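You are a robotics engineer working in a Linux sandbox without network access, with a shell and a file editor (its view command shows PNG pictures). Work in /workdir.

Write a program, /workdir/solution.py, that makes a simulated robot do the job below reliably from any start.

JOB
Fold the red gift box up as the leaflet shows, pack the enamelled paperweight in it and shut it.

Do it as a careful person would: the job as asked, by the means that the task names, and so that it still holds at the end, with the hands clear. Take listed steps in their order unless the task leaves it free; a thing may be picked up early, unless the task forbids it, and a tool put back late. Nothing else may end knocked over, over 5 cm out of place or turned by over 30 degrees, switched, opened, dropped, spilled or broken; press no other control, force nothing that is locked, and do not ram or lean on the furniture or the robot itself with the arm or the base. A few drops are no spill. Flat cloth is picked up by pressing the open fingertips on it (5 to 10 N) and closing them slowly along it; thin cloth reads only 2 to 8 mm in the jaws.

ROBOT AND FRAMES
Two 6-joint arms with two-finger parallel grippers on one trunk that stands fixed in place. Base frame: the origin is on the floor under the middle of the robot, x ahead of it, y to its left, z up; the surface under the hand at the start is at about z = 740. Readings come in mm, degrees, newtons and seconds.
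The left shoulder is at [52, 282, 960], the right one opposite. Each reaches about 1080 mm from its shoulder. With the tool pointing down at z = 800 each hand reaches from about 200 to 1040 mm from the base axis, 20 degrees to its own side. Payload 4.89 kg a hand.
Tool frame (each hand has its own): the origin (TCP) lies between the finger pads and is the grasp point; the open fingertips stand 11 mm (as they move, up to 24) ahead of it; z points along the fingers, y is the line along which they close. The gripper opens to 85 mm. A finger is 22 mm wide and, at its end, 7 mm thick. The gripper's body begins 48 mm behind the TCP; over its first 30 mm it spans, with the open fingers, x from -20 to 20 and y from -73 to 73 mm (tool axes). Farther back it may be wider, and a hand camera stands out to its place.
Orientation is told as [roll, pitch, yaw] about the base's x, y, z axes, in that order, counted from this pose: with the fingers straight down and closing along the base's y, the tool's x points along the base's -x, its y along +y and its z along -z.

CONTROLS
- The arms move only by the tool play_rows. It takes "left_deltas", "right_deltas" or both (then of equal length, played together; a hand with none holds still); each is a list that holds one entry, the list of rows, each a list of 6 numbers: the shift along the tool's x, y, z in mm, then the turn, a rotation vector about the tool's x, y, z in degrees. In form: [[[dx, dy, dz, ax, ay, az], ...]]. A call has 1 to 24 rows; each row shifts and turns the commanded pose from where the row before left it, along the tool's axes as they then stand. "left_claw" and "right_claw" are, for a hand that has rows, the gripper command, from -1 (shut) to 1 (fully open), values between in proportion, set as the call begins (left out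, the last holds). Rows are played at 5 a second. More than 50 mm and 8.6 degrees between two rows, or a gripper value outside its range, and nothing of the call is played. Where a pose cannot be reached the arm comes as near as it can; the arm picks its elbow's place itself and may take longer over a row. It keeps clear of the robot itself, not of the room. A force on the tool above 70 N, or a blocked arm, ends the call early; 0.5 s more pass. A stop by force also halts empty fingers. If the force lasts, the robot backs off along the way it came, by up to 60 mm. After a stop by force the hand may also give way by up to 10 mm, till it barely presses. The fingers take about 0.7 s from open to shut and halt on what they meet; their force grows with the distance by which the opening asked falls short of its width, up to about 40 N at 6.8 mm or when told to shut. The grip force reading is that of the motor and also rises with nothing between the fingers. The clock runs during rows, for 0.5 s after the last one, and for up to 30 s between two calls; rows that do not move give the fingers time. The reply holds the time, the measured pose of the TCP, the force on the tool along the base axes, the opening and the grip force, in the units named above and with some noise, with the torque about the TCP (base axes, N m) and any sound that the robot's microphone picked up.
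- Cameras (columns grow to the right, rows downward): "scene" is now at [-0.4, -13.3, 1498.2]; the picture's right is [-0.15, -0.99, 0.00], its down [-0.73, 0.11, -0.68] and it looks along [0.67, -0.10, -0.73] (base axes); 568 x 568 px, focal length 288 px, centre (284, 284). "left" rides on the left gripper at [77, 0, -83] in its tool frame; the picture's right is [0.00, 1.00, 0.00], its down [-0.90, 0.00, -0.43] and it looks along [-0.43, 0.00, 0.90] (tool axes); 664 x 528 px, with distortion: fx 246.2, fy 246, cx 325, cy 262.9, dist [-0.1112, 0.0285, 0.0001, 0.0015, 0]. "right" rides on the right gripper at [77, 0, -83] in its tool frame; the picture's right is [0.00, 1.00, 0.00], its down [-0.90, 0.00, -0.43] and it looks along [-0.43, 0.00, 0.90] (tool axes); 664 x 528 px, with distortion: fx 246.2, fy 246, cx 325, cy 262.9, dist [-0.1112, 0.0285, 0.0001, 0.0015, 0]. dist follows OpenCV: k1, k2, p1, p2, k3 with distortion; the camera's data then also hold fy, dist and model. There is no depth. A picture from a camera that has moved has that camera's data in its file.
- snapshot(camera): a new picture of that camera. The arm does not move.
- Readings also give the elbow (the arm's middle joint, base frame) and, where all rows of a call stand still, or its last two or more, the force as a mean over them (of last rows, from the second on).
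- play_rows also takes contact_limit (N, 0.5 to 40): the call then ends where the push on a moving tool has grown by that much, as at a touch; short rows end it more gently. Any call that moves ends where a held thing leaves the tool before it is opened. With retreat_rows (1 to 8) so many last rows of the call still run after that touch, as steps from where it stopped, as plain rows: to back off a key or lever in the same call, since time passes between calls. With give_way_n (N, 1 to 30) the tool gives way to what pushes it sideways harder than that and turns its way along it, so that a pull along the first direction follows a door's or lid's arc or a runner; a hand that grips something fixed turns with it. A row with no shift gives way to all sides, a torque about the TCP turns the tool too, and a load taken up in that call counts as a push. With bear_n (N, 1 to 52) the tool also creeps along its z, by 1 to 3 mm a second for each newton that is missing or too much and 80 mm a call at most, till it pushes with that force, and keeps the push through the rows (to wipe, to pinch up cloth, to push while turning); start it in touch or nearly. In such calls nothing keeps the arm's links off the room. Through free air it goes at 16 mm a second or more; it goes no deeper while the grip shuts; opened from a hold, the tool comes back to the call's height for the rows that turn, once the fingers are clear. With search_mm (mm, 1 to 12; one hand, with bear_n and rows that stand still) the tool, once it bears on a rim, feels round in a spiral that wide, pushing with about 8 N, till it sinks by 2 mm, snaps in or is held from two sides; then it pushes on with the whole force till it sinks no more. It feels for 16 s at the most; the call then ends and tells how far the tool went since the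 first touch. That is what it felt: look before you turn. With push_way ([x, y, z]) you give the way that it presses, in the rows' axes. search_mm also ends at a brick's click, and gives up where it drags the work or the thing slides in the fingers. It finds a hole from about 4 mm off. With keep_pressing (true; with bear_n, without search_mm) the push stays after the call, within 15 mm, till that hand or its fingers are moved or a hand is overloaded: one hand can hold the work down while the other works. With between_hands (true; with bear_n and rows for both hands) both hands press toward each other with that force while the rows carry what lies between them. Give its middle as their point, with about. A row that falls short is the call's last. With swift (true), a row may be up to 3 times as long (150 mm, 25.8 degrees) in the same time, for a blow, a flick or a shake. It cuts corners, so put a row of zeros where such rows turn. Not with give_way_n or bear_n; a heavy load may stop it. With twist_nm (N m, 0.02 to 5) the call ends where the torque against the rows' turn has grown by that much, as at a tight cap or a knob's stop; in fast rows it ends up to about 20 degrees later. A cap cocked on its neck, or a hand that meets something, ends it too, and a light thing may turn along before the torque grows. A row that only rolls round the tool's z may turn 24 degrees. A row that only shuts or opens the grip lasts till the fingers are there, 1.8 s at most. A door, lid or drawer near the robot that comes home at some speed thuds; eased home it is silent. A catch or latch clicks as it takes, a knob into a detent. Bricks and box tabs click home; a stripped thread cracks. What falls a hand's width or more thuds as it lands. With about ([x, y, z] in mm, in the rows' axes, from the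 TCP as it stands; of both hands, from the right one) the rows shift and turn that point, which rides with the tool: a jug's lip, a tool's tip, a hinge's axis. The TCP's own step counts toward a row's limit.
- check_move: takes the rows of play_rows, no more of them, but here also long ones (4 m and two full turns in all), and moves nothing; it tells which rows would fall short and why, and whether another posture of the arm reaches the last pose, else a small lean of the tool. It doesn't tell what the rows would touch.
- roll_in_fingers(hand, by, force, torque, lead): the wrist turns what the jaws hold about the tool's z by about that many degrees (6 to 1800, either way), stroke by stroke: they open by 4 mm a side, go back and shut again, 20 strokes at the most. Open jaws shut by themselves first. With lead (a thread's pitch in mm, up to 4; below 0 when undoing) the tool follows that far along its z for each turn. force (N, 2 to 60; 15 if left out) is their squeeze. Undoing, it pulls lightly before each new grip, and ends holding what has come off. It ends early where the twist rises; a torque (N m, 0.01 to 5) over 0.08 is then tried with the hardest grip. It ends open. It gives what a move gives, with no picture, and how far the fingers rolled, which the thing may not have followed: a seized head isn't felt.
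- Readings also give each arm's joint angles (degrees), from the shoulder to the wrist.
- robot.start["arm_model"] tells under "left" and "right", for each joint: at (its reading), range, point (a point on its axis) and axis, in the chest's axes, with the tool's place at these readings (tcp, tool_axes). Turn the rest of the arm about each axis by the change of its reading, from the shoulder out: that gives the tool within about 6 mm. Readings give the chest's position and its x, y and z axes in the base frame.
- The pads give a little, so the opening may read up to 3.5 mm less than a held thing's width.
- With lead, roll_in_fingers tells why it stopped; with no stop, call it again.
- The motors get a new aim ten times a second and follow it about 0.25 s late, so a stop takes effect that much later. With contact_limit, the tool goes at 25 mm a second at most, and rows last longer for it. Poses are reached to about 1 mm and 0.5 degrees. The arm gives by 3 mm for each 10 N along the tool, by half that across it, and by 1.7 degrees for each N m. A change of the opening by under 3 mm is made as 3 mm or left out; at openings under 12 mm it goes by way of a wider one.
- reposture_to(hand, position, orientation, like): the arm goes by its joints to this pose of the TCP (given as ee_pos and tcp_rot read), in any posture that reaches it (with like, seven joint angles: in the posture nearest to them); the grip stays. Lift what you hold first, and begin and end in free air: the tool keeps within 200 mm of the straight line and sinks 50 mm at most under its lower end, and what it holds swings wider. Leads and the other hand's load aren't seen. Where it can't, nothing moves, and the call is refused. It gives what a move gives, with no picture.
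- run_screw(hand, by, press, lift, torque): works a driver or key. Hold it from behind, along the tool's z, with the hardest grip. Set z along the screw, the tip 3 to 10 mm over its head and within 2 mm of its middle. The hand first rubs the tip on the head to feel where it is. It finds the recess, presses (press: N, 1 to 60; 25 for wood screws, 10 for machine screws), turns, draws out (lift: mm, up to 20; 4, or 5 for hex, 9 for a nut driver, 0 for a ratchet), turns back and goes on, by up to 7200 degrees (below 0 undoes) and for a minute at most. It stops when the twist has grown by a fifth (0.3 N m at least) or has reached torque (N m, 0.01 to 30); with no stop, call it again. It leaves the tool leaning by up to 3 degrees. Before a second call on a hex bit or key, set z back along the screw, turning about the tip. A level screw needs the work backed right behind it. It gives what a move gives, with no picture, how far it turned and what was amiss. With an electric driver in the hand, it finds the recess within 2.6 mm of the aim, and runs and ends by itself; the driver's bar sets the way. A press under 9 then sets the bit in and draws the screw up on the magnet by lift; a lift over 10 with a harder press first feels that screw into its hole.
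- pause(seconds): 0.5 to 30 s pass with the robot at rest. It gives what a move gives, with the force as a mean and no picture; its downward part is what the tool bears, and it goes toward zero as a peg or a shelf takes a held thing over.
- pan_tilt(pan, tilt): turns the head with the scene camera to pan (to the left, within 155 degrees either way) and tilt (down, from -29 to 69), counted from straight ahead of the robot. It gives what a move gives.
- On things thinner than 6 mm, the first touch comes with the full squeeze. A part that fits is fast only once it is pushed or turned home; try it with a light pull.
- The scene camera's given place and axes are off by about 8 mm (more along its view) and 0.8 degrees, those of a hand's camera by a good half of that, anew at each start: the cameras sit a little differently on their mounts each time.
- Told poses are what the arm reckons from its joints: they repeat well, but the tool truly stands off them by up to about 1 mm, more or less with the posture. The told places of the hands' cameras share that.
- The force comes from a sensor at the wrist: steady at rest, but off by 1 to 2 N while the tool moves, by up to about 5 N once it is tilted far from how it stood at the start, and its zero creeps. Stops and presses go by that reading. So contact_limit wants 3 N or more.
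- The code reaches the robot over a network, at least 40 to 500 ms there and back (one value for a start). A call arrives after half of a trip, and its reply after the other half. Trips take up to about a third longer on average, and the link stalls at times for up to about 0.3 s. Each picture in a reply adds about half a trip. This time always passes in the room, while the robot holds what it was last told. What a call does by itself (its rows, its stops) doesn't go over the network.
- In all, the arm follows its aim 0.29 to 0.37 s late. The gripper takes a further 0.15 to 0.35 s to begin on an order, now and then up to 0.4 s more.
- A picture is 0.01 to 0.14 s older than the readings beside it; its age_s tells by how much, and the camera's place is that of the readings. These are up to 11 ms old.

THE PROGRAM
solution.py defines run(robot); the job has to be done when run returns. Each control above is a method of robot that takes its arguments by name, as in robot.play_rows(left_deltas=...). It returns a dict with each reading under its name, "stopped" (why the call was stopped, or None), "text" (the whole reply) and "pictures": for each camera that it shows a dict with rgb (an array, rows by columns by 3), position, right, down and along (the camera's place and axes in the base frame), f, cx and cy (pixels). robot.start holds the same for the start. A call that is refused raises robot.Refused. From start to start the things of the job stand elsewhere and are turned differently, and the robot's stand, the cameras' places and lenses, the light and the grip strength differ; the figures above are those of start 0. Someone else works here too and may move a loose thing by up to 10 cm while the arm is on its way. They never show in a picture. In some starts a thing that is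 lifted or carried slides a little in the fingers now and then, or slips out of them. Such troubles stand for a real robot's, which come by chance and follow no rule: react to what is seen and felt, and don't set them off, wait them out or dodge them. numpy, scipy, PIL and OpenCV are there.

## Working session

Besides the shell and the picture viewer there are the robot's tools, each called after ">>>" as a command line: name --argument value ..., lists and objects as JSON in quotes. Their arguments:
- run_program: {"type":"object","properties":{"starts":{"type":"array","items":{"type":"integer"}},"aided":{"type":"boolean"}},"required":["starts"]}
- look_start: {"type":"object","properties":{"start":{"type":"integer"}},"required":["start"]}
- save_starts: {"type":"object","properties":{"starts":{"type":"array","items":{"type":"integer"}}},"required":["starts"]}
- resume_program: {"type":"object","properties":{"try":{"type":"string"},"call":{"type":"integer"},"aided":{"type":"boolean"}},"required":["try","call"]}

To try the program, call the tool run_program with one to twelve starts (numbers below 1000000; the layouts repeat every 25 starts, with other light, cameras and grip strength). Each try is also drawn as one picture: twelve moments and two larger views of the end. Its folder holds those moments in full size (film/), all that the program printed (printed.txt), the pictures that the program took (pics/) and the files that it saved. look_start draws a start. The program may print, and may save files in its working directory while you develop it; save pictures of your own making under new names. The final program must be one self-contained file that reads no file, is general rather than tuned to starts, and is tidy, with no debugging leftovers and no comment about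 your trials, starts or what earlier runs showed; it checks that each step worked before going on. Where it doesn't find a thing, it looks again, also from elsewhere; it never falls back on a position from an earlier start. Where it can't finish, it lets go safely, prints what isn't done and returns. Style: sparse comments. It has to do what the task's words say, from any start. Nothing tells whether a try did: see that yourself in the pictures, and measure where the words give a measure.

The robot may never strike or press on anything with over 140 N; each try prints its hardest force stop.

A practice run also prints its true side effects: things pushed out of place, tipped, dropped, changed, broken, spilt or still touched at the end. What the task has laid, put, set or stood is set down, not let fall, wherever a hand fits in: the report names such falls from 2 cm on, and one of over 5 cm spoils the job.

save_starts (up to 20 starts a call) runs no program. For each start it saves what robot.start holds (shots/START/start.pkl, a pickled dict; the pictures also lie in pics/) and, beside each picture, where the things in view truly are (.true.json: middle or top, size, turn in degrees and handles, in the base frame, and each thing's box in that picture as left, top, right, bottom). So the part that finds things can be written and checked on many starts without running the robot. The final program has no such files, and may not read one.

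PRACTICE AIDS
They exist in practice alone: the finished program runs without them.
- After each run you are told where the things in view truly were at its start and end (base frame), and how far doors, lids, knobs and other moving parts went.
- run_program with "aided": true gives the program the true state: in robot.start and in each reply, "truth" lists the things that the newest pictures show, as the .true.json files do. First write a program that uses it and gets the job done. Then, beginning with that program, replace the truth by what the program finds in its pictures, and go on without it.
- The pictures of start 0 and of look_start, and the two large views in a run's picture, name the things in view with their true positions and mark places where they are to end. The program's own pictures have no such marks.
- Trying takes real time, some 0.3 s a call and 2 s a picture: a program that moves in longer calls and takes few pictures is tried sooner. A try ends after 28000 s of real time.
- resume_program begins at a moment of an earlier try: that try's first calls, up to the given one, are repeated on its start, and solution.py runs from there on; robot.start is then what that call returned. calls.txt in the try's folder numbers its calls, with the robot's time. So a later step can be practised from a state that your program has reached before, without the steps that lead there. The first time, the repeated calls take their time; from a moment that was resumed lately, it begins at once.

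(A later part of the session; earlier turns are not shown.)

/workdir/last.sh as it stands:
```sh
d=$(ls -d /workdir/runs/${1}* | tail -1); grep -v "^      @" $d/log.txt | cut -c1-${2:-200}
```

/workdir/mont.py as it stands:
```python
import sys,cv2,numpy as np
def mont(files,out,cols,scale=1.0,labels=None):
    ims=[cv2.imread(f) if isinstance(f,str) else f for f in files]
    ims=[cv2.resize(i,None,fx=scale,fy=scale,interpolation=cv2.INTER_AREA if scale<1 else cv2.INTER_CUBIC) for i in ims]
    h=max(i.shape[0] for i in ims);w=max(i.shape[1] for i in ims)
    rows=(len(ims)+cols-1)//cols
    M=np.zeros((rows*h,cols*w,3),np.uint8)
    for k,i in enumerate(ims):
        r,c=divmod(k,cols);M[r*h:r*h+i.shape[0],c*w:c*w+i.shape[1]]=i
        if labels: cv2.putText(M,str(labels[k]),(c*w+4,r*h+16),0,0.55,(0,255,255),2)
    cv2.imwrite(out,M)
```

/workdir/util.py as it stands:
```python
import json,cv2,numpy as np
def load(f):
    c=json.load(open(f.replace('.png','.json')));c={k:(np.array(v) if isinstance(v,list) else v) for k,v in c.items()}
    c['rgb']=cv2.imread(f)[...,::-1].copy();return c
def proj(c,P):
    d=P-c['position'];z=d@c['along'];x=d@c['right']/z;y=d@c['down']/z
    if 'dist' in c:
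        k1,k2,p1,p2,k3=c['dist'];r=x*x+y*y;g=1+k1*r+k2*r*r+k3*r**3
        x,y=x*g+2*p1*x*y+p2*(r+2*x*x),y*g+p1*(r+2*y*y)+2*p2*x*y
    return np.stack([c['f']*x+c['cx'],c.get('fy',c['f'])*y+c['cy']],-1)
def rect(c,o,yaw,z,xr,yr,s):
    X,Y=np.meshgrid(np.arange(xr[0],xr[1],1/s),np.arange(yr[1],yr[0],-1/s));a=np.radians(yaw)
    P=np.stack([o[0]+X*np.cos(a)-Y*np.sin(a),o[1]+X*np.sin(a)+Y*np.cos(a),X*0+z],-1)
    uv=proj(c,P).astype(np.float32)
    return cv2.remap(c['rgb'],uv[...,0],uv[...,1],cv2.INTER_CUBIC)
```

>>> run_program --starts '[1,2,5,6,9,17]' --aided true

```text
start 1: the program ran to its end; ended at 744 s after 347 calls; force stops 0; side effects: none; picture: runs/051_start1/film.png
truly, at the start (base frame, mm): red gift box middle [696.0, 65.0, 741.0], turned 149.0 degrees; enamelled paperweight middle [751.0, -250.0, 751.0], turned -161.0 degrees; red gift box inside top [695.0, 63.0, 743.0], turned 149.0 degrees; red gift box right side middle [599.0, 124.0, 741.0], turned to 0.0 degrees (shut 90.0, open 0.0); red gift box right front ear middle [641.0, 192.0, 741.0], turned to -0.0 degrees (shut 90.0, open 0.0); red gift box right back ear middle [559.0, 57.0, 741.0], turned to 0.0 degrees (shut 90.0, open 0.0); red gift box right lid wing middle [529.0, -14.0, 741.0], turned to 0.0 degrees (shut 90.0, open 0.0); red gift box lid flap middle [582.0, -123.0, 741.0], turned to 0.0 degrees (shut 90.0, open 0.0); red gift box front wall middle [737.0, 132.0, 741.0], turned to -0.0 degrees (shut 90.0, open 0.0); red gift box wall top middle [749.0, 153.0, 741.0], turned to -0.0 degrees (shut 90.0, open 0.0); red gift box left lid wing middle [704.0, -120.0, 741.0], turned to 0.0 degrees (shut 90.0, open 0.0); red gift box back wall middle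 [655.0, -2.0, 741.0], turned to -0.0 degrees (shut 90.0, open 0.0); red gift box inner wall middle [762.0, 174.0, 741.0], turned to -0.0 degrees (shut 90.0, open 0.0); red gift box lid middle [618.0, -64.0, 741.0], turned to -0.0 degrees (shut 90.0, open 0.0); red gift box left back ear middle [752.0, -60.0, 741.0], turned to 0.0 degrees (shut 90.0, open 0.0); red gift box left side middle [793.0, 6.0, 741.0], turned to 0.0 degrees (shut 90.0, open 0.0)
truly, at the end (base frame, mm): red gift box middle [685.0, 50.0, 741.0], turned 3.0 degrees; enamelled paperweight middle [686.0, 51.0, 754.0], turned -177.0 degrees; red gift box inside top [685.0, 52.0, 743.0], turned 3.0 degrees; red gift box left back ear middle [616.0, 101.0, 763.0], turned to 89.4 degrees (shut 90.0, open 0.0)
truly, parts that move: red gift box right side turns from 90 (shut) to 0 (open) degrees: 0 at the start, 0 to 147.5 on the way, 89.4 at the end; red gift box right front ear turns from 90 (shut) to 0 (open) degrees: -0 at the start, -32.2 to 157.6 on the way, 89.5 at the end; red gift box right back ear turns from 90 (shut) to 0 (open) degrees: 0 at the start, -32.1 to 156.8 on the way, 89.3 at the end; red gift box right lid wing turns from 90 (shut) to 0 (open) degrees: 0 at the start, -0.1 to 151.8 on the way, 87.5 at the end; red gift box lid flap turns from 90 (shut) to 0 (open) degrees: 0 at the start, -6.7 to 103.3 on the way, 86.7 at the end; red gift box front wall turns from 90 (shut) to 0 (open) degrees: -0 at the start, -0.1 to 90.8 on the way, 89.3 at the end; red gift box wall top turns from 90 (shut) to 0 (open) degrees: -0 at the start, -0.6 to 98.6 on the way, 82.8 at the end; red gift box left lid wing turns from 90 (shut) to 0 (open) degrees: 0 at the start, -0.1 to 160.6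 on the way, 92.7 at the end

fw=89 wt=83 iw=96 bw=87 l=93 fl=87 s+=89 fe+=90 be+=89 w+=88 s-=90 fe-=90 be-=89 w-=93

start 2: the program ran to its end; ended at 769 s after 376 calls; force stops 0; side effects: none; picture: runs/051_start2/film.png
truly, at the start (base frame, mm): red gift box middle [793.0, 82.0, 741.0], turned -27.0 degrees; enamelled paperweight middle [833.0, -206.0, 751.0], turned 18.0 degrees; red gift box inside top [794.0, 83.0, 743.0], turned -27.0 degrees; red gift box inner wall middle [736.0, -33.0, 741.0], turned to -0.0 degrees (shut 90.0, open 0.0); red gift box wall top middle [747.0, -11.0, 741.0], turned to -0.0 degrees (shut 90.0, open 0.0); red gift box left back ear middle [727.0, 202.0, 741.0], turned to 0.0 degrees (shut 90.0, open 0.0); red gift box front wall middle [758.0, 12.0, 741.0], turned to -0.0 degrees (shut 90.0, open 0.0); red gift box right front ear middle [858.0, -41.0, 741.0], turned to -0.0 degrees (shut 90.0, open 0.0); red gift box left side middle [692.0, 132.0, 741.0], turned to 0.0 degrees (shut 90.0, open 0.0); red gift box left lid wing middle [770.0, 265.0, 741.0], turned to 0.0 degrees (shut 90.0, open 0.0); red gift box left front ear middle [656.0, 60.0, 741.0], turned to -0.0 degrees (shut 90.0, open 0.0); red gift box right side middle [894.0, 31.0, 741.0], turned to 0.0 degrees (shut 90.0, open 0.0); red gift box back wall middle [828.0, 152.0, 741.0], turned to -0.0 degrees (shut 90.0, open 0.0)
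truly, at the end (base frame, mm): red gift box middle [699.0, 56.0, 741.0], turned -8.0 degrees; enamelled paperweight middle [699.0, 56.0, 754.0], turned -7.0 degrees; red gift box inside top [700.0, 58.0, 743.0], turned -8.0 degrees; red gift box left back ear middle [640.0, 118.0, 763.0], turned to 89.3 degrees (shut 90.0, open 0.0)
truly, parts that move: red gift box inner wall turns from 90 (shut) to 0 (open) degrees: -0 at the start, -0 to 108.5 on the way, 95.3 at the end; red gift box wall top turns from 90 (shut) to 0 (open) degrees: -0 at the start, -0.5 to 98.5 on the way, 83.7 at the end; red gift box left back ear turns from 90 (shut) to 0 (open) degrees: 0 at the start, -37.2 to 158.1 on the way, 89.3 at the end; red gift box front wall turns from 90 (shut) to 0 (open) degrees: -0 at the start, -0 to 90.7 on the way, 89.3 at the end; red gift box right front ear turns from 90 (shut) to 0 (open) degrees: -0 at the start, -27.9 to 153.2 on the way, 89.5 at the end; red gift box left side turns from 90 (shut) to 0 (open) degrees: 0 at the start, 0 to 148.6 on the way, 90.1 at the end; red gift box left lid wing turns from 90 (shut) to 0 (open) degrees: 0 at the start, 0 to 161.4 on the way, 93.1 at the end; red gift box left front ear turns from 90 (shut) to 0 (open) degrees: -0 at the start, -37.3 to 157.1 on the way, 89.5 at the end
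pack: the paperweight has moved
fw=89 wt=84 iw=95 bw=87 l=93 fl=86 s+=90 fe+=90 be+=89 w+=93 s-=90 fe-=90 be-=89 w-=93

start 5: the program ran to its end; ended at 779 s after 354 calls; force stops 0; side effects: none; picture: runs/051_start5/film.png
truly, at the start (base frame, mm): red gift box middle [743.0, 23.0, 741.0], turned -176.0 degrees; enamelled paperweight middle [786.0, -325.0, 751.0], turned 62.0 degrees; red gift box inside top [743.0, 21.0, 743.0], turned -176.0 degrees; red gift box inner wall middle [735.0, 150.0, 741.0], turned to -0.0 degrees (shut 90.0, open 0.0); red gift box wall top middle [736.0, 126.0, 741.0], turned to -0.0 degrees (shut 90.0, open 0.0); red gift box right front ear middle [625.0, 95.0, 741.0], turned to -0.0 degrees (shut 90.0, open 0.0); red gift box front wall middle [738.0, 101.0, 741.0], turned to -0.0 degrees (shut 90.0, open 0.0); red gift box lid flap middle [758.0, -197.0, 741.0], turned to 0.0 degrees (shut 90.0, open 0.0); red gift box right lid wing middle [651.0, -138.0, 741.0], turned to 0.0 degrees (shut 90.0, open 0.0); red gift box left front ear middle [851.0, 110.0, 741.0], turned to -0.0 degrees (shut 90.0, open 0.0); red gift box right side middle [630.0, 15.0, 741.0], turned to 0.0 degrees (shut 90.0, open 0.0); red gift box lid middle [753.0, -128.0, 741.0], turned to -0.0 degrees (shut 90.0, open 0.0); red gift box right back ear middle [636.0, -62.0, 741.0], turned to 0.0 degrees (shut 90.0, open 0.0); red gift box left side middle [856.0, 30.0, 741.0], turned to 0.0 degrees (shut 90.0, open 0.0); red gift box back wall middle [748.0, -55.0, 741.0], turned to -0.0 degrees (shut 90.0, open 0.0)
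truly, at the end (base frame, mm): red gift box middle [703.0, 20.0, 741.0], turned 0.0 degrees; enamelled paperweight middle [701.0, 20.0, 754.0], turned 0.0 degrees; red gift box inside top [703.0, 22.0, 743.0], turned 0.0 degrees
truly, parts that move: red gift box inner wall turns from 90 (shut) to 0 (open) degrees: -0 at the start, -1 to 108.8 on the way, 95.9 at the end; red gift box wall top turns from 90 (shut) to 0 (open) degrees: -0 at the start, -0.5 to 98.4 on the way, 83.1 at the end; red gift box right front ear turns from 90 (shut) to 0 (open) degrees: -0 at the start, -27.9 to 155.9 on the way, 89.5 at the end; red gift box front wall turns from 90 (shut) to 0 (open) degrees: -0 at the start, -0 to 90.7 on the way, 89.3 at the end; red gift box lid flap turns from 90 (shut) to 0 (open) degrees: 0 at the start, -5 to 113.3 on the way, 86.8 at the end; red gift box right lid wing turns from 90 (shut) to 0 (open) degrees: 0 at the start, 0 to 166.7 on the way, 93.2 at the end; red gift box left front ear turns from 90 (shut) to 0 (open) degrees: -0 at the start, -28 to 155.6 on the way, 89.5 at the end; red gift box right side turns from 90 (shut) to 0 (open) degrees: 0 at the start, 0 to 146.4 on the way, 89 at the end

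fw=89 wt=83 iw=96 bw=87 l=93 fl=87 s+=89 fe+=90 be+=89 w+=93 s-=90 fe-=90 be-=89 w-=90

start 6: the program ran to its end; ended at 749 s after 345 calls; force stops 0; side effects: none; picture: runs/051_start6/film.png
truly, at the start (base frame, mm): red gift box middle [777.0, 45.0, 741.0], turned 8.0 degrees; enamelled paperweight middle [778.0, -185.0, 751.0], turned 49.0 degrees; red gift box inside top [776.0, 47.0, 743.0], turned 8.0 degrees; red gift box left front ear middle [676.0, -51.0, 741.0], turned to -0.0 degrees (shut 90.0, open 0.0); red gift box left lid wing middle [653.0, 182.0, 741.0], turned to 0.0 degrees (shut 90.0, open 0.0); red gift box left back ear middle [654.0, 105.0, 741.0], turned to 0.0 degrees (shut 90.0, open 0.0); red gift box inner wall middle [795.0, -81.0, 741.0], turned to -0.0 degrees (shut 90.0, open 0.0); red gift box left side middle [665.0, 29.0, 741.0], turned to 0.0 degrees (shut 90.0, open 0.0); red gift box wall top middle [791.0, -57.0, 741.0], turned to -0.0 degrees (shut 90.0, open 0.0); red gift box front wall middle [788.0, -33.0, 741.0], turned to -0.0 degrees (shut 90.0, open 0.0); red gift box lid flap middle [745.0, 262.0, 741.0], turned to 0.0 degrees (shut 90.0, open 0.0); red gift box lid middle [755.0, 195.0, 741.0], turned to -0.0 degrees (shut 90.0, open 0.0); red gift box back wall middle [765.0, 122.0, 741.0], turned to -0.0 degrees (shut 90.0, open 0.0)
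truly, at the end (base frame, mm): red gift box middle [684.0, 42.0, 741.0], turned 3.0 degrees; enamelled paperweight middle [684.0, 43.0, 754.0], turned 4.0 degrees; red gift box inside top [684.0, 44.0, 743.0], turned 3.0 degrees; red gift box left back ear middle [614.0, 92.0, 763.0], turned to 89.3 degrees (shut 90.0, open 0.0)
truly, parts that move: red gift box left front ear turns from 90 (shut) to 0 (open) degrees: -0 at the start, -27.9 to 154.6 on the way, 89.5 at the end; red gift box left lid wing turns from 90 (shut) to 0 (open) degrees: 0 at the start, -0.2 to 157.5 on the way, 91.4 at the end; red gift box left back ear turns from 90 (shut) to 0 (open) degrees: 0 at the start, -27.9 to 158 on the way, 89.3 at the end; red gift box inner wall turns from 90 (shut) to 0 (open) degrees: -0 at the start, -1.2 to 108.8 on the way, 95.8 at the end; red gift box left side turns from 90 (shut) to 0 (open) degrees: 0 at the start, 0 to 146.5 on the way, 89.9 at the end; red gift box wall top turns from 90 (shut) to 0 (open) degrees: -0 at the start, -0.5 to 98.5 on the way, 83.2 at the end; red gift box front wall turns from 90 (shut) to 0 (open) degrees: -0 at the start, -0 to 90.8 on the way, 89.3 at the end; red gift box lid flap turns from 90 (shut) to 0 (open) degrees: 0 at the start, -6.2 to 101.4 on the way, 86.9 at the end

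fw=89 wt=83 iw=96 bw=87 l=92 fl=87 s+=89 fe+=90 be+=89 w+=87 s-=90 fe-=90 be-=89 w-=91

start 9: the program ran to its end; ended at 406 s after 178 calls; force stops 0; side effects: none; picture: runs/051_start9/film.png
truly, at the start (base frame, mm): red gift box middle [791.0, 108.0, 741.0], turned 44.0 degrees; enamelled paperweight middle [971.0, -43.0, 751.0], turned -44.0 degrees; red gift box inside top [790.0, 109.0, 743.0], turned 44.0 degrees; red gift box lid flap middle [640.0, 267.0, 741.0], turned to 0.0 degrees (shut 90.0, open 0.0); red gift box lid middle [687.0, 217.0, 741.0], turned to -0.0 degrees (shut 90.0, open 0.0); red gift box left lid wing middle [611.0, 148.0, 741.0], turned to 0.0 degrees (shut 90.0, open 0.0); red gift box right lid wing middle [759.0, 290.0, 741.0], turned to 0.0 degrees (shut 90.0, open 0.0); red gift box back wall middle [737.0, 164.0, 741.0], turned to -0.0 degrees (shut 90.0, open 0.0); red gift box left back ear middle [656.0, 86.0, 741.0], turned to 0.0 degrees (shut 90.0, open 0.0); red gift box left front ear middle [765.0, -28.0, 741.0], turned to -0.0 degrees (shut 90.0, open 0.0); red gift box left side middle [709.0, 30.0, 741.0], turned to 0.0 degrees (shut 90.0, open 0.0); red gift box right back ear middle [819.0, 242.0, 741.0], turned to 0.0 degrees (shut 90.0, open 0.0); red gift box right side middle [873.0, 186.0, 741.0], turned to 0.0 degrees (shut 90.0, open 0.0)
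truly, at the end (base frame, mm): red gift box middle [569.0, 271.0, 742.0], turned -5.0 degrees; enamelled paperweight middle [971.0, -43.0, 751.0], turned -44.0 degrees; red gift box inside top [569.0, 273.0, 743.0], turned -5.0 degrees; red gift box left back ear middle [477.0, 356.0, 763.0], turned to -14.6 degrees (shut 90.0, open 0.0); red gift box left side middle [477.0, 279.0, 763.0], turned to 87.4 degrees (shut 90.0, open 0.0); red gift box left lid wing middle [480.0, 433.0, 742.0], turned to 0.5 degrees (shut 90.0, open 0.0); red gift box left front ear middle [463.0, 201.0, 763.0], turned to -14.6 degrees (shut 90.0, open 0.0); red gift box back wall middle [576.0, 349.0, 742.0], turned to -0.1 degrees (shut 90.0, open 0.0); red gift box lid middle [582.0, 422.0, 741.0], turned to 0.1 degrees (shut 90.0, open 0.0); red gift box lid flap middle [588.0, 490.0, 742.0], turned to 0.1 degrees (shut 90.0, open 0.0); red gift box front wall middle [562.0, 193.0, 742.0], turned to 0.0 degrees (shut 90.0, open 0.0); red gift box wall top middle [560.0, 168.0, 742.0], turned to -0.0 degrees (shut 90.0, open 0.0); red gift box right back ear middle [688.0, 338.0, 743.0], turned to 0.4 degrees (shut 90.0, open 0.0); red gift box right lid wing middle [684.0, 415.0, 742.0], turned to 0.5 degrees (shut 90.0, open 0.0); red gift box inner wall middle [557.0, 144.0, 742.0], turned to -0.0 degrees (shut 90.0, open 0.0); red gift box right side middle [681.0, 261.0, 743.0], turned to 3.9 degrees (shut 90.0, open 0.0)
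truly, parts that move: red gift box lid flap turns from 90 (shut) to 0 (open) degrees: 0 at the start, 0 to 0.1 on the way, 0.1 at the end; red gift box lid turns from 90 (shut) to 0 (open) degrees: -0 at the start, -0 to 0.2 on the way, 0.1 at the end; red gift box left lid wing turns from 90 (shut) to 0 (open) degrees: 0 at the start, 0 to 0.5 on the way, 0.5 at the end; red gift box right lid wing turns from 90 (shut) to 0 (open) degrees: 0 at the start, 0 to 0.5 on the way, 0.5 at the end; red gift box back wall turns from 90 (shut) to 0 (open) degrees: -0 at the start, -0.1 to 0.3 on the way, -0.1 at the end; red gift box left back ear turns from 90 (shut) to 0 (open) degrees: 0 at the start, -31.2 to 0.1 on the way, -14.6 at the end; red gift box left front ear turns from 90 (shut) to 0 (open) degrees: -0 at the start, -31.2 to -0 on the way, -14.6 at the end; red gift box left side turns from 90 (shut) to 0 (open) degrees: 0 at the start, 0 to 147.3 on the way, 87.4 at the end
side+: the edge slipped off the fingertip | front ear+: the fingers missed the side wall | front ear+: the side+ stands at only 62 degrees | front ear+: the side+ stands at only 62 degrees | front ear+: the side+ stands at only 63 degrees | front ear+: the fingers missed the side wall | Not done: front ear+, front ear-, back ear+, back ear-, front wall, ba
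s+=4 s-=87 fe-=-15 be-=-15

start 17: the program ran to its end; ended at 617 s after 299 calls; force stops 2, the hardest at 70 N; side effects: gift is still touched; picture: runs/051_start17/film.png
truly, at the start (base frame, mm): red gift box middle [361.0, 124.0, 741.0], turned -38.0 degrees; enamelled paperweight middle [399.0, -149.0, 751.0], turned 18.0 degrees; red gift box inside top [362.0, 125.0, 743.0], turned -38.0 degrees; red gift box lid flap middle [497.0, 296.0, 741.0], turned to 0.0 degrees (shut 90.0, open 0.0); box leaflet middle [703.0, 72.0, 873.0], turned -75.0 degrees; red gift box right front ear middle [399.0, -9.0, 741.0], turned to -0.0 degrees (shut 90.0, open 0.0); red gift box lid middle [455.0, 243.0, 741.0], turned to -0.0 degrees (shut 90.0, open 0.0); red gift box right side middle [449.0, 54.0, 741.0], turned to 0.0 degrees (shut 90.0, open 0.0); red gift box left lid wing middle [376.0, 308.0, 741.0], turned to 0.0 degrees (shut 90.0, open 0.0); red gift box right lid wing middle [536.0, 181.0, 741.0], turned to 0.0 degrees (shut 90.0, open 0.0); red gift box right back ear middle [497.0, 115.0, 741.0], turned to 0.0 degrees (shut 90.0, open 0.0); red gift box back wall middle [409.0, 185.0, 741.0], turned to -0.0 degrees (shut 90.0, open 0.0); red gift box left back ear middle [320.0, 255.0, 741.0], turned to 0.0 degrees (shut 90.0, open 0.0); red gift box front wall middle [312.0, 63.0, 741.0], turned to -0.0 degrees (shut 90.0, open 0.0); red gift box wall top middle [297.0, 43.0, 741.0], turned to -0.0 degrees (shut 90.0, open 0.0); red gift box inner wall middle [281.0, 24.0, 741.0], turned to -0.0 degrees (shut 90.0, open 0.0)
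truly, at the end (base frame, mm): red gift box middle [371.0, 62.0, 741.0], turned -15.0 degrees; enamelled paperweight middle [399.0, -149.0, 751.0], turned 18.0 degrees; red gift box inside top [371.0, 64.0, 743.0], turned -15.0 degrees; red gift box inner wall middle [358.0, 14.0, 764.0], turned to 94.2 degrees (shut 90.0, open 0.0); red gift box wall top middle [357.0, 10.0, 785.0], turned to 84.8 degrees (shut 90.0, open 0.0); red gift box front wall middle [356.0, 7.0, 763.0], turned to 89.3 degrees (shut 90.0, open 0.0); red gift box left lid wing middle [305.0, 207.0, 813.0], turned to 16.3 degrees (shut 90.0, open 0.0); red gift box back wall middle [390.0, 131.0, 757.0], turned to 44.6 degrees (shut 90.0, open 0.0); red gift box right back ear middle [450.0, 95.0, 763.0], turned to 90.6 degrees (shut 90.0, open 0.0); red gift box left back ear middle [320.0, 131.0, 763.0], turned to 89.6 degrees (shut 90.0, open 0.0); red gift box right side middle [459.0, 38.0, 763.0], turned to 90.0 degrees (shut 90.0, open 0.0); red gift box left side middle [283.0, 86.0, 763.0], turned to 90.0 degrees (shut 90.0, open 0.0); red gift box lid flap middle [416.0, 228.0, 857.0], turned to 1.4 degrees (shut 90.0, open 0.0); red gift box lid middle [403.0, 181.0, 808.0], turned to 0.6 degrees (shut 90.0, open 0.0); red gift box right lid wing middle [484.0, 150.0, 821.0], turned to 92.5 degrees (shut 90.0, open 0.0); box leaflet middle [703.0, 72.0, 873.0], turned -75.0 degrees
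truly, parts that move: red gift box lid flap turns from 90 (shut) to 0 (open) degrees: 0 at the start, -0.5 to 5.3 on the way, 1.4 at the end; red gift box right front ear turns from 90 (shut) to 0 (open) degrees: -0 at the start, -27.9 to 157.1 on the way, 89.5 at the end; red gift box lid turns from 90 (shut) to 0 (open) degrees: -0 at the start, -2.4 to 5 on the way, 0.6 at the end; red gift box right side turns from 90 (shut) to 0 (open) degrees: 0 at the start, 0 to 146.5 on the way, 90 at the end; red gift box left lid wing turns from 90 (shut) to 0 (open) degrees: 0 at the start, 0 to 39 on the way, 16.3 at the end; red gift box right lid wing turns from 90 (shut) to 0 (open) degrees: 0 at the start, 0 to 157.7 on the way, 92.5 at the end; red gift box right back ear turns from 90 (shut) to 0 (open) degrees: 0 at the start, -27.9 to 157.8 on the way, 90.6 at the end; red gift box back wall turns from 90 (shut) to 0 (open) degrees: -0 at the start, -0.2 to 90.7 on the way, 44.6 at the end
side-: stopped in row 5 (left hand): the force on the tool passed its  | side-: stopped in row 5 (left hand): the force on the tool passed its  | wing-: left hand out of reach, approached as far as the arm can: row 1 | wing-: left hand out of reach, approached as far as the arm can: row 2 | wing-: left hand out of reach, approached as far as the arm can: row 1 | wing-: left hand out of reach, approached as far as the arm can: row 1 | wing-: left hand out of reach, approached as far as the arm can: row 1 | Not done: wing-, flap, pack, shut | The hands could not be parked: left hand out of reach, approached as f
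fw=89 wt=85 iw=94 bw=45 fl=1 s+=90 fe+=90 be+=91 w+=92 s-=90 fe-=90 be-=90 w-=16
```

```bash
cd /workdir; ./last.sh 051_start9 260; echo; ./last.sh 051_start17 260 | sed 's/| true.*//'
```

```text
   calib {'scene': [11.7, -5.3, 3.6, -0.4, -0.6, -0.3], 'left': [2.8, 3.5, 2.5, -0.5, 0.1, -0.5], 'right': [-1.8, 1.2, 2.8, 0.1, 0.3, -0.3]} err[0.9 0.4]-0.1 edge 449
* find [0.0-46] box[791. 109.]44 est  | true 
* side- [45.9-101] box[791. 110.]44 est s-=88 | true s-=88 fe-=-15 be-=-15
     l24:178/0.98 d1 err[1.3 1.3]0.1 ; r31:149/0.99 d1 err[0.3 1.7]0.2 ; r47:112/0.97 d1 err[-0.1  2.4]0.1
   carry [791. 110.]44 -> [568. 270.]-5       @49 r [-236.8 -130.2  149.7] F[0.9 0.7 0. ] w0 
got [570. 271.]-5
* side+ [101.4-178] box[569. 271.]-5 est  | true s+=4 s-=88 fe-=-15 be-=-15
     l52:121/0.94 d3 err[ 2.1 -0.7]0.2 ; l60:125/0.95 d2 err[1.4 0.7]0.3 ; r63:184/0.99 d2 err[ 0.1 -0. ]0.4 ; l70:132/0.98 d1 err[-0.3  0.4]0.2
side+: the edge slipped off the fingertip
   survey [567. 270.] -5 err[-1.2  0.1]0.1
* side+ [189.7-209] box[569. 271.]-5 est s+=92 | true s+=4 s-=88 fe-=-15 be-=-15
     r90:134/0.99 d2 err[ 0.4 -0. ]0.4 ; l97:82/1.00 d1 err[-0.3  0.2]0.4 ; l98:81/0.93 d0 err[-0.3  0.3]0.4
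   carry [569. 271.]-5 -> [560. 270.]-5       @100 r [ -26.4 -249.4  150.4] F[-0.1  1.2  0.2] w0 
got [568. 270.]-5
* front ear+ [209.2-229] box[568. 270.]-5 est s+=92 fe+=-19 | true s+=4 s-=87 fe-=-15 be-=-15
     l102:103/0.92 d1 err[-0.4  0.1]0.1
front ear+: the fingers missed the side wall
   survey [567. 270.] -5 err[-1.1  0.1]0.1
* front ear+ [236.9-275] box[568. 271.]-5 est s+=92 fe+=90 | true s+=4 s-=87 fe-=-15 be-=-15
     l112:123/0.79 d2 err[0.4 1.6]0.2 ; r119:68/0.94 d2 err[-0.6 -0. ]0.3 ; r126:137/0.89 d1 err[-0.8  0.7]0.3
front ear+: the side+ stands at only 62 degrees
   survey [567. 271.] -5 err[-1.2  0.1]0.2
* front ear+ [285.6-324] box[568. 272.]-5 est s+=92 fe+=90 | true s+=4 s-=87 fe-=-15 be-=-15
     l132:113/0.89 d2 err[0.1 1.7]0.3 ; r139:67/0.87 d2 err[-0.6  0.1]0.5 ; r146:139/0.91 d1 err[-1.3  0.9]0.3
front ear+: the side+ stands at only 62 degrees
   survey [567. 271.] -5 err[-1.6 -0.1]0.1
* front ear+ [334.2-372] box[568. 272.]-5 est s+=92 fe+=90 | true s+=4 s-=87 fe-=-15 be-=-15
     l152:113/0.90 d2 err[-0.6  1.4]0.2 ; r159:65/0.87 d2 err[-0.7 -0.2]0.3 ; r166:139/0.89 d2 err[-1.5  0.9]0.3
front ear+: the side+ stands at only 63 degrees
   survey [567. 271.] -5 err[-1.6  0. ]0.1
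   carry [567. 271.]-5 -> [536. 280.]0       @171 l [ 90.6  -0.9 130.9] F[-0.8 -0.3  0.4] w30 
got [567. 271.]-5
* front ear+ [383.2-398] box[567. 271.]-5 est s+=92 fe+=90 | true s+=4 s-=87 fe-=-15 be-=-15
     l172:115/0.87 d1 err[-1.7 -0.2]-0.1
front ear+: the fingers missed the side wall
Not done: front ear+, front ear-, back ear+, back ear-, front wall, back wall, wing+, wing-, flap, pack, shut

   calib {'scene': [11.4, 4.8, -27.1, -0.6, 0.8, -0.6], 'left': [0.9, -0.0, -0.2, 0.1, -0.1, -0.3], 'right': [-1.8, 1.0, 1.3, -0.0, 0.3, 0.1]} err[ 0.7 -0.9]-0.0 edge 191
* find [0.0-43] box[361. 123.]-38 est  
   slide [361. 123.]-38 -> [392. -80.]-38       @23 l [-155.2  290.9  149.6] F[-0.4 -0.1  0. ] w85 
got [371.  63.]-35
   STOP stopped in row 5 (left hand): the force on the tool passed its limit at 70 N (the readings are from after the 
* side- [43.0-83] box[371.  63.]-35 est  
     r25:194/1.00 d0 err[ 0.6 -0.7]0.0 ; r33:192/0.99 d15 err[ 0.4 -1.3]0.3 ; r35:204/1.00 d1 err[ 1.7 -1.2]0.3 ; l42:152/0.99 d2 err[ 0.5 -0.3]0.2
side-: stopped in row 5 (left hand): the force on the tool passed its limit at 70 N (the readings are from after the stop); the commanded pose is now the measured one
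   survey [372.  62.] -35 err[ 1.8 -1.2]0.4
   STOP stopped in row 5 (left hand): the force on the tool passed its limit at 70 N (the readings are from after the 
* side- [94.2-115] box[371.  63.]-35 est  
     r52:152/0.94 d0 err[ 1.4 -1.2]0.3 ; l59:103/0.97 d1 err[ 0.6 -0.4]0.2
side-: stopped in row 5 (left hand): the force on the tool passed its limit at 70 N (the readings are from after the stop); the commanded pose is now the measured one
   survey [372.  62.] -34 err[ 1.9 -1.2]0.5
* side- [125.6-180] box[372.  63.]-35 est s-=90 
     r69:153/0.94 d0 err[ 1.4 -1.5]0.3 ; l76:101/0.98 d2 err[ 0.5 -0.5]0.2 ; l94:115/1.00 d1 err[-0.  -0.5]0.2
   carry [372.  63.]-35 -> [368.  60.]-15       @96 l [-145.   296.   149.4] F[-0.4 -0.  -0.3] w0 
got [370.  60.]-15
* side+ [180.1-259] box[368.  60.]-15 est s+=86 
     r99:160/0.99 d1 err[ 1.  -0.8]0.3 ; r106:159/0.99 d1 err[ 0.6 -1.2]0.2 ; r108:181/1.00 d1 err[ 0.1 -2.1]0.4 ; l115:136/0.99 d1 err[-0.2 -1.7]0.3 ; l131:109/0.99 d1 err[-0.2 -1.3]0.3
* front ear+ [259.2-300] box[369.  61.]-15 est s+=75 fe+=92 
     l135:142/0.99 d2 err[-0.4 -0.2]-0.0 ; r142:92/0.99 d1 err[ 0.  -1.2]0.1 ; r149:146/0.99 d0 err[-0.1 -1.1]0.2
* front ear- [300.2-325] box[369.  60.]-15 est s-=78 fe-=92 
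     r151:103/1.00 d1 err[ 0.7 -0.2]0.3 ; r158:135/0.99 d2 err[ 0.3 -1.2]0.1
* back ear+ [324.8-378] box[369.  60.]-15 est s+=87 be+=93 
     r162:175/0.99 d1 err[ 0.5 -2.5]0.2 ; l169:105/0.95 d1 err[-0.3 -1.9]0.3 ; l176:188/0.98 d1 err[ 0.1 -1.1]0.1 ; l183:102/0.97 d1 err[-0.4 -1.5]0.2
* back ear- [377.5-411] box[369.  61.]-15 est s-=92 be-=92 
     l185:117/0.97 d1 err[ 0.1 -0.7]-0.0 ; l192:172/1.00 d0 err[ 0.3 -1. ]0.0 ; l199:128/0.97 d1 err[-0.  -0.3]-0.1
   heard: click, click [492]
* front wall [411.3-494] box[370.  62.]-15 est fw=90 
     l203:140/0.99 d1 err[-0.4 -0.7]0.1 ; r210:101/1.00 d1 err[ 0.5 -1. ]-0.1 ; r242:67/0.97 d2 err[0.3 0.9]0.2
* back wall [494.4-535] box[371.  60.]-15 est bw=41 
     l247:121/0.99 d2 err[-0.  -1.5]0.1 ; l258:72/1.00 d3 err[ 2.  -2.1]-0.4 bw+3 l+0
   STOP stopped in row 4 (left hand): the held thing left the tool; the commanded pose is now the measured one
* wing+ [535.3-597] box[371.  62.]-15 est s+=90 w+=93 
     r261:148/0.98 d0 err[ 1.  -1.9]0.0 bw-2 l+1 ; l268:81/0.87 d1 err[ 0.9 -1.7]-0.3 bw-3 l+3 ; l286:138/0.93 d2 err[ 0.1 -0.1]0.2 bw-0 l+1
* wing- [596.6-610] box[372.  62.]-15 est s-=90 
     l289:178/0.87 d1 err[0.9 0.2]-0.1 bw-3 l+5
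wing-: left hand out of reach, approached as far as the arm can: row 12 (row 12: the arm would meet the robot's body; short by 2.0 mm and 4.0 degrees)
wing-: left hand out of reach, approached as far as the arm can: row 2 (row 2: the arm would meet the robot's body; short by 20.0 mm and 0.0 degrees)
wing-: left hand out of reach, approached as far as the arm can: row 1 (row 1: the arm would meet the robot's body; short by 25.0 mm and 0.0 degrees)
wing-: left hand out of reach, approached as far as the arm can: row 1 (row 1: the arm would meet the robot's body; short by 25.0 mm and 0.0 degrees)
wing-: left hand out of reach, approached as far as the arm can: row 1 (row 1: the arm would meet the robot's body; short by 25.0 mm and 0.0 degrees)
Not done: wing-, flap, pack, shut
The hands could not be parked: left hand out of reach, approached as far as the arm can: row 1 (row 1: the arm would meet the robot's body; short by 25.0 mm and 0.0 degrees)
```

View /workdir/runs/051_start9/film.png

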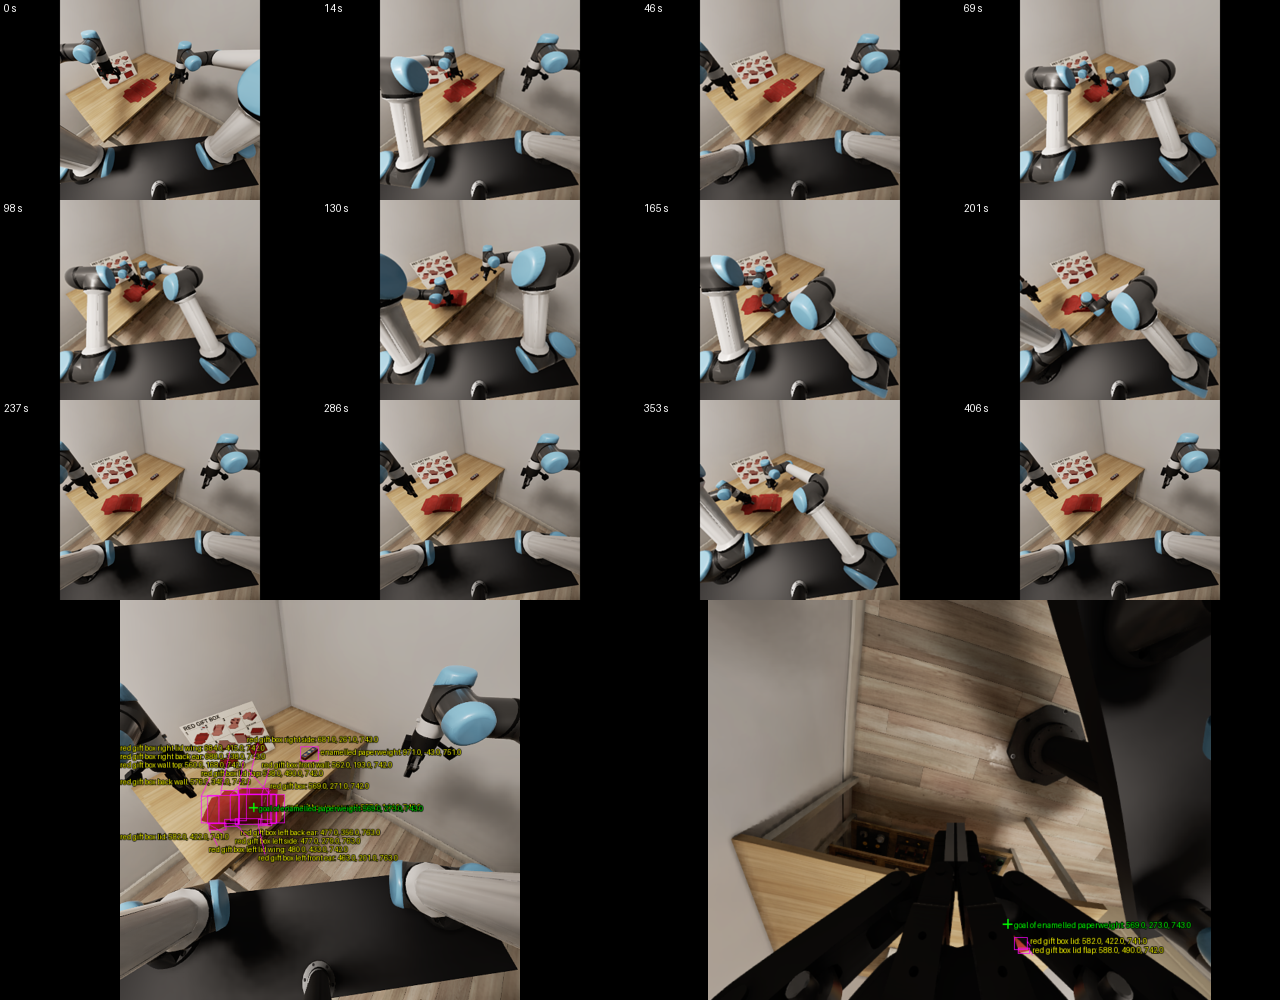

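```bash
cd /workdir && cat tmp/t9.py tmp/ov.py; grep -n "@\(7[0-9]\|8[0-5]\) " runs/051_start9/log.txt; echo; grep  "@\(3[6-9]\|4[0-6]\|59\|6[0-4]\|7[6-9]\|8[0-3]\) " runs/051_start17/log.txt; python3 tmp/ov.py 051_start9 97,98
```

```text
import sys; sys.path.insert(0,'/workdir/tmp')
from ov import *
for a in sys.argv[1:]:
    run,n,name=a.split(':')
    v,b,k,pic=get(run,n); print(a,round(k['truth'][name]['now']),read_angle(v,b,name))
import sys,glob,pickle,json
sys.path.insert(0,'/workdir')
src=''.join(open(f).read() for f in sorted(glob.glob('/workdir/src/[a-f]_*.py')))
exec(src)
from util import load
from mont import mont
def get(run,n):
    d=glob.glob(f'/workdir/runs/{run}*')[0]
    k=pickle.load(open(f'{d}/look_{int(n):03d}.pkl','rb'))
    for f in sorted(glob.glob(d+'/pics/*.png')):
        if k['camera'] in f:
            j=json.load(open(f.replace('.png','.json')))
            if np.linalg.norm(np.array(j['position'])-k['position'])<0.05: best=f
    c=load(best)
    return View(k['camera'],c,k['mounts'][k['camera']]),Box(*k['box'],k['angles'],k['loose']),k,best
def draw(view,box,sc=1.5):
    im=cv2.resize(np.uint8(view.rgb[...,::-1]),None,fx=sc,fy=sc)
    points,normals,_=silhouette(view,box)
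    px=view.project(box.world(points))
    hits=np.abs(find_edges(view,px,normals,2.5))<2.5
    misses=(sample(view.clear,px-3*normals,0)>0.5)|(sample(view.redness,px+4*normals)>RED)
    for p,h,m in zip(px,hits,misses):
        cv2.circle(im,tuple(np.int32((p+.5)*sc)),2,(0,255,0) if h else (255,0,255) if m else (255,255,0),-1)
    return im
if __name__=='__main__':
    ims=[]
    for n in sys.argv[2].split(','):
        v,b,k,f=get(sys.argv[1],n); print(f,agreement(v,b),{a:round(x) for a,x in k['angles'].items()},k['loose'])
        ims.append(draw(v,b,1.5 if ',' not in sys.argv[2] else 1.1))
    mont(ims,'/workdir/tmp/a.png',min(2,len(ims)),1.0)
    for sp in ((5,3,2),(12,6,3,2)):
        nb=fit_box([v],b,spans=sp); print(b.local(nb.origin).round(1),round(nb.yaw-b.yaw,1),agreement(v,nb))
55:      @71 l [152.4  -0.   60.7] F[-0.5 -0.3  0.5] w0 
56:      @72 l [152.1  -0.7  10.7] F[ 0.1 -0.3  0.7] w0 
57:      @73 l [152.    0.3   0. ] F[-0.8  0.1  3.8] w0 
58:      @74 l [148.2   0.4   1.3] F[ 0.  -0.4  0.3] w0 
59:      @75 l [146.7  -0.    0.7] F[ 0.2 -0.1 -0.3] w0 
60:      @76 l [145.7   0.7   1.9] F[ 4.2 -0.2 -0.1] w0 
61:      @77 l [145.6   0.7   1.9] F[ 9.3 -0.6 -0.1] w0 
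62:      @78 l [145.5   0.7   1.6] F[11.4 -0.8  0.5] w0 
63:      @79 l [145.3   0.7   1.6] F[13.5 -1.   0.3] w0 
64:      @80 l [145.2   0.7   1.4] F[16.  -1.   0.8] w0 
65:      @81 l [126.6   0.5  26.8] F[-0.1 -0.2 -0.3] w0 s+=4
66:      @82 l [153.    0.4  41. ] F[-1.   0.3  0. ] w0 
70:      @83 l [153.5   0.1 129.9] F[-0.3 -0.6 -0.3] w0 
71:      @84 r [-33.4  -0.1 107.3] F[ 0.   1.8 -0.2] w0 
72:      @85 l [-147.    87.1  290.3] F[-0.2 -0.5 -0.1] w0 

      @36 r [25.2  0.4 59.9] F[-0.1  0.9 -1.2] w0 
      @37 r [25.   0.4 15.6] F[ 0.   1.4 -1.4] w0 
      @38 r [25.3 -0.3  9.4] F[ 0.5  1.3 -1.3] w0 
      @39 r [25.4 -0.4  6.9] F[-4.6 -6.3 36.2] w0 
      @40 r [25.4 -0.3  6.9] F[-3.7 -1.5 40.4] w0 
      @41 l [-151.4    0.1  130.3] F[-0.8  0.2 -0.2] w0 
      @43 l [-152.8    0.    59.4] F[ 0.   0.1 -0.3] w0 
      @44 l [-151.9   -0.1    9.7] F[-0.1  0.1  0.2] w0 
      @45 l [-151.7    0.3    0. ] F[ 1.7 -0.3  0.5] w0 
      @46 r [ 26.5  -1.1 130.1] F[-0.1  1.6 -1.6] w0 
      @60 l [-152.6   -0.5   59.8] F[-0.2  0.3 -0.2] w0 
      @61 l [-152.7   -0.4    9.5] F[-0.1 -0.2 -0.4] w0 
      @62 l [-151.1    0.9    0. ] F[-0.8  0.6  2.4] w0 
      @63 r [ 26.4  -0.5 130.2] F[ 0.6  1.5 -1.6] w0 
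      @64 l [-151.8    1.   129.9] F[-0.1 -0.2 -0.4] w0 
      @77 l [-151.1    0.1   60.8] F[-0.1  0.3  0. ] w0 
      @78 l [-151.6    0.5   10.3] F[-0.3  0.2  0.2] w0 
      @79 l [-151.4    0.1    0. ] F[-1.1  0.7  6.1] w0 
      @80 l [-147.8    0.1    1.2] F[-0.4  0.1 -0.8] w0 
      @81 l [-146.     0.2    1.4] F[-0.7 -0.1 -0.4] w0 
      @82 l [-145.8   -0.1    0.7] F[-5.3 -0.9  0.7] w0 
      @83 l [-145.8   -0.     0.7] F[-13.1   0.8   2.8] w0 
/workdir/runs/051_start9/pics/123_left.png (np.int64(82), np.float64(1.0)) {'side-': 88, 'front ear-': -19, 'back ear-': -19} {'back ear+', 'front ear+', 'side+', 'front ear-', 'back ear-'}
/workdir/runs/051_start9/pics/123_left.png (np.int64(81), np.float64(0.9310344827586207)) {'side-': 88, 'front ear-': -19, 'back ear-': -19, 'side+': 87, 'front ear+': -19, 'back ear+': -19} {'back ear+', 'front ear+', 'side+', 'front ear-', 'back ear-'}
[-0.  0.  0.] -0.0 (np.int64(80), np.float64(0.9302325581395349))
[-0.  0.  0.] -0.0 (np.int64(81), np.float64(0.9310344827586207))
```

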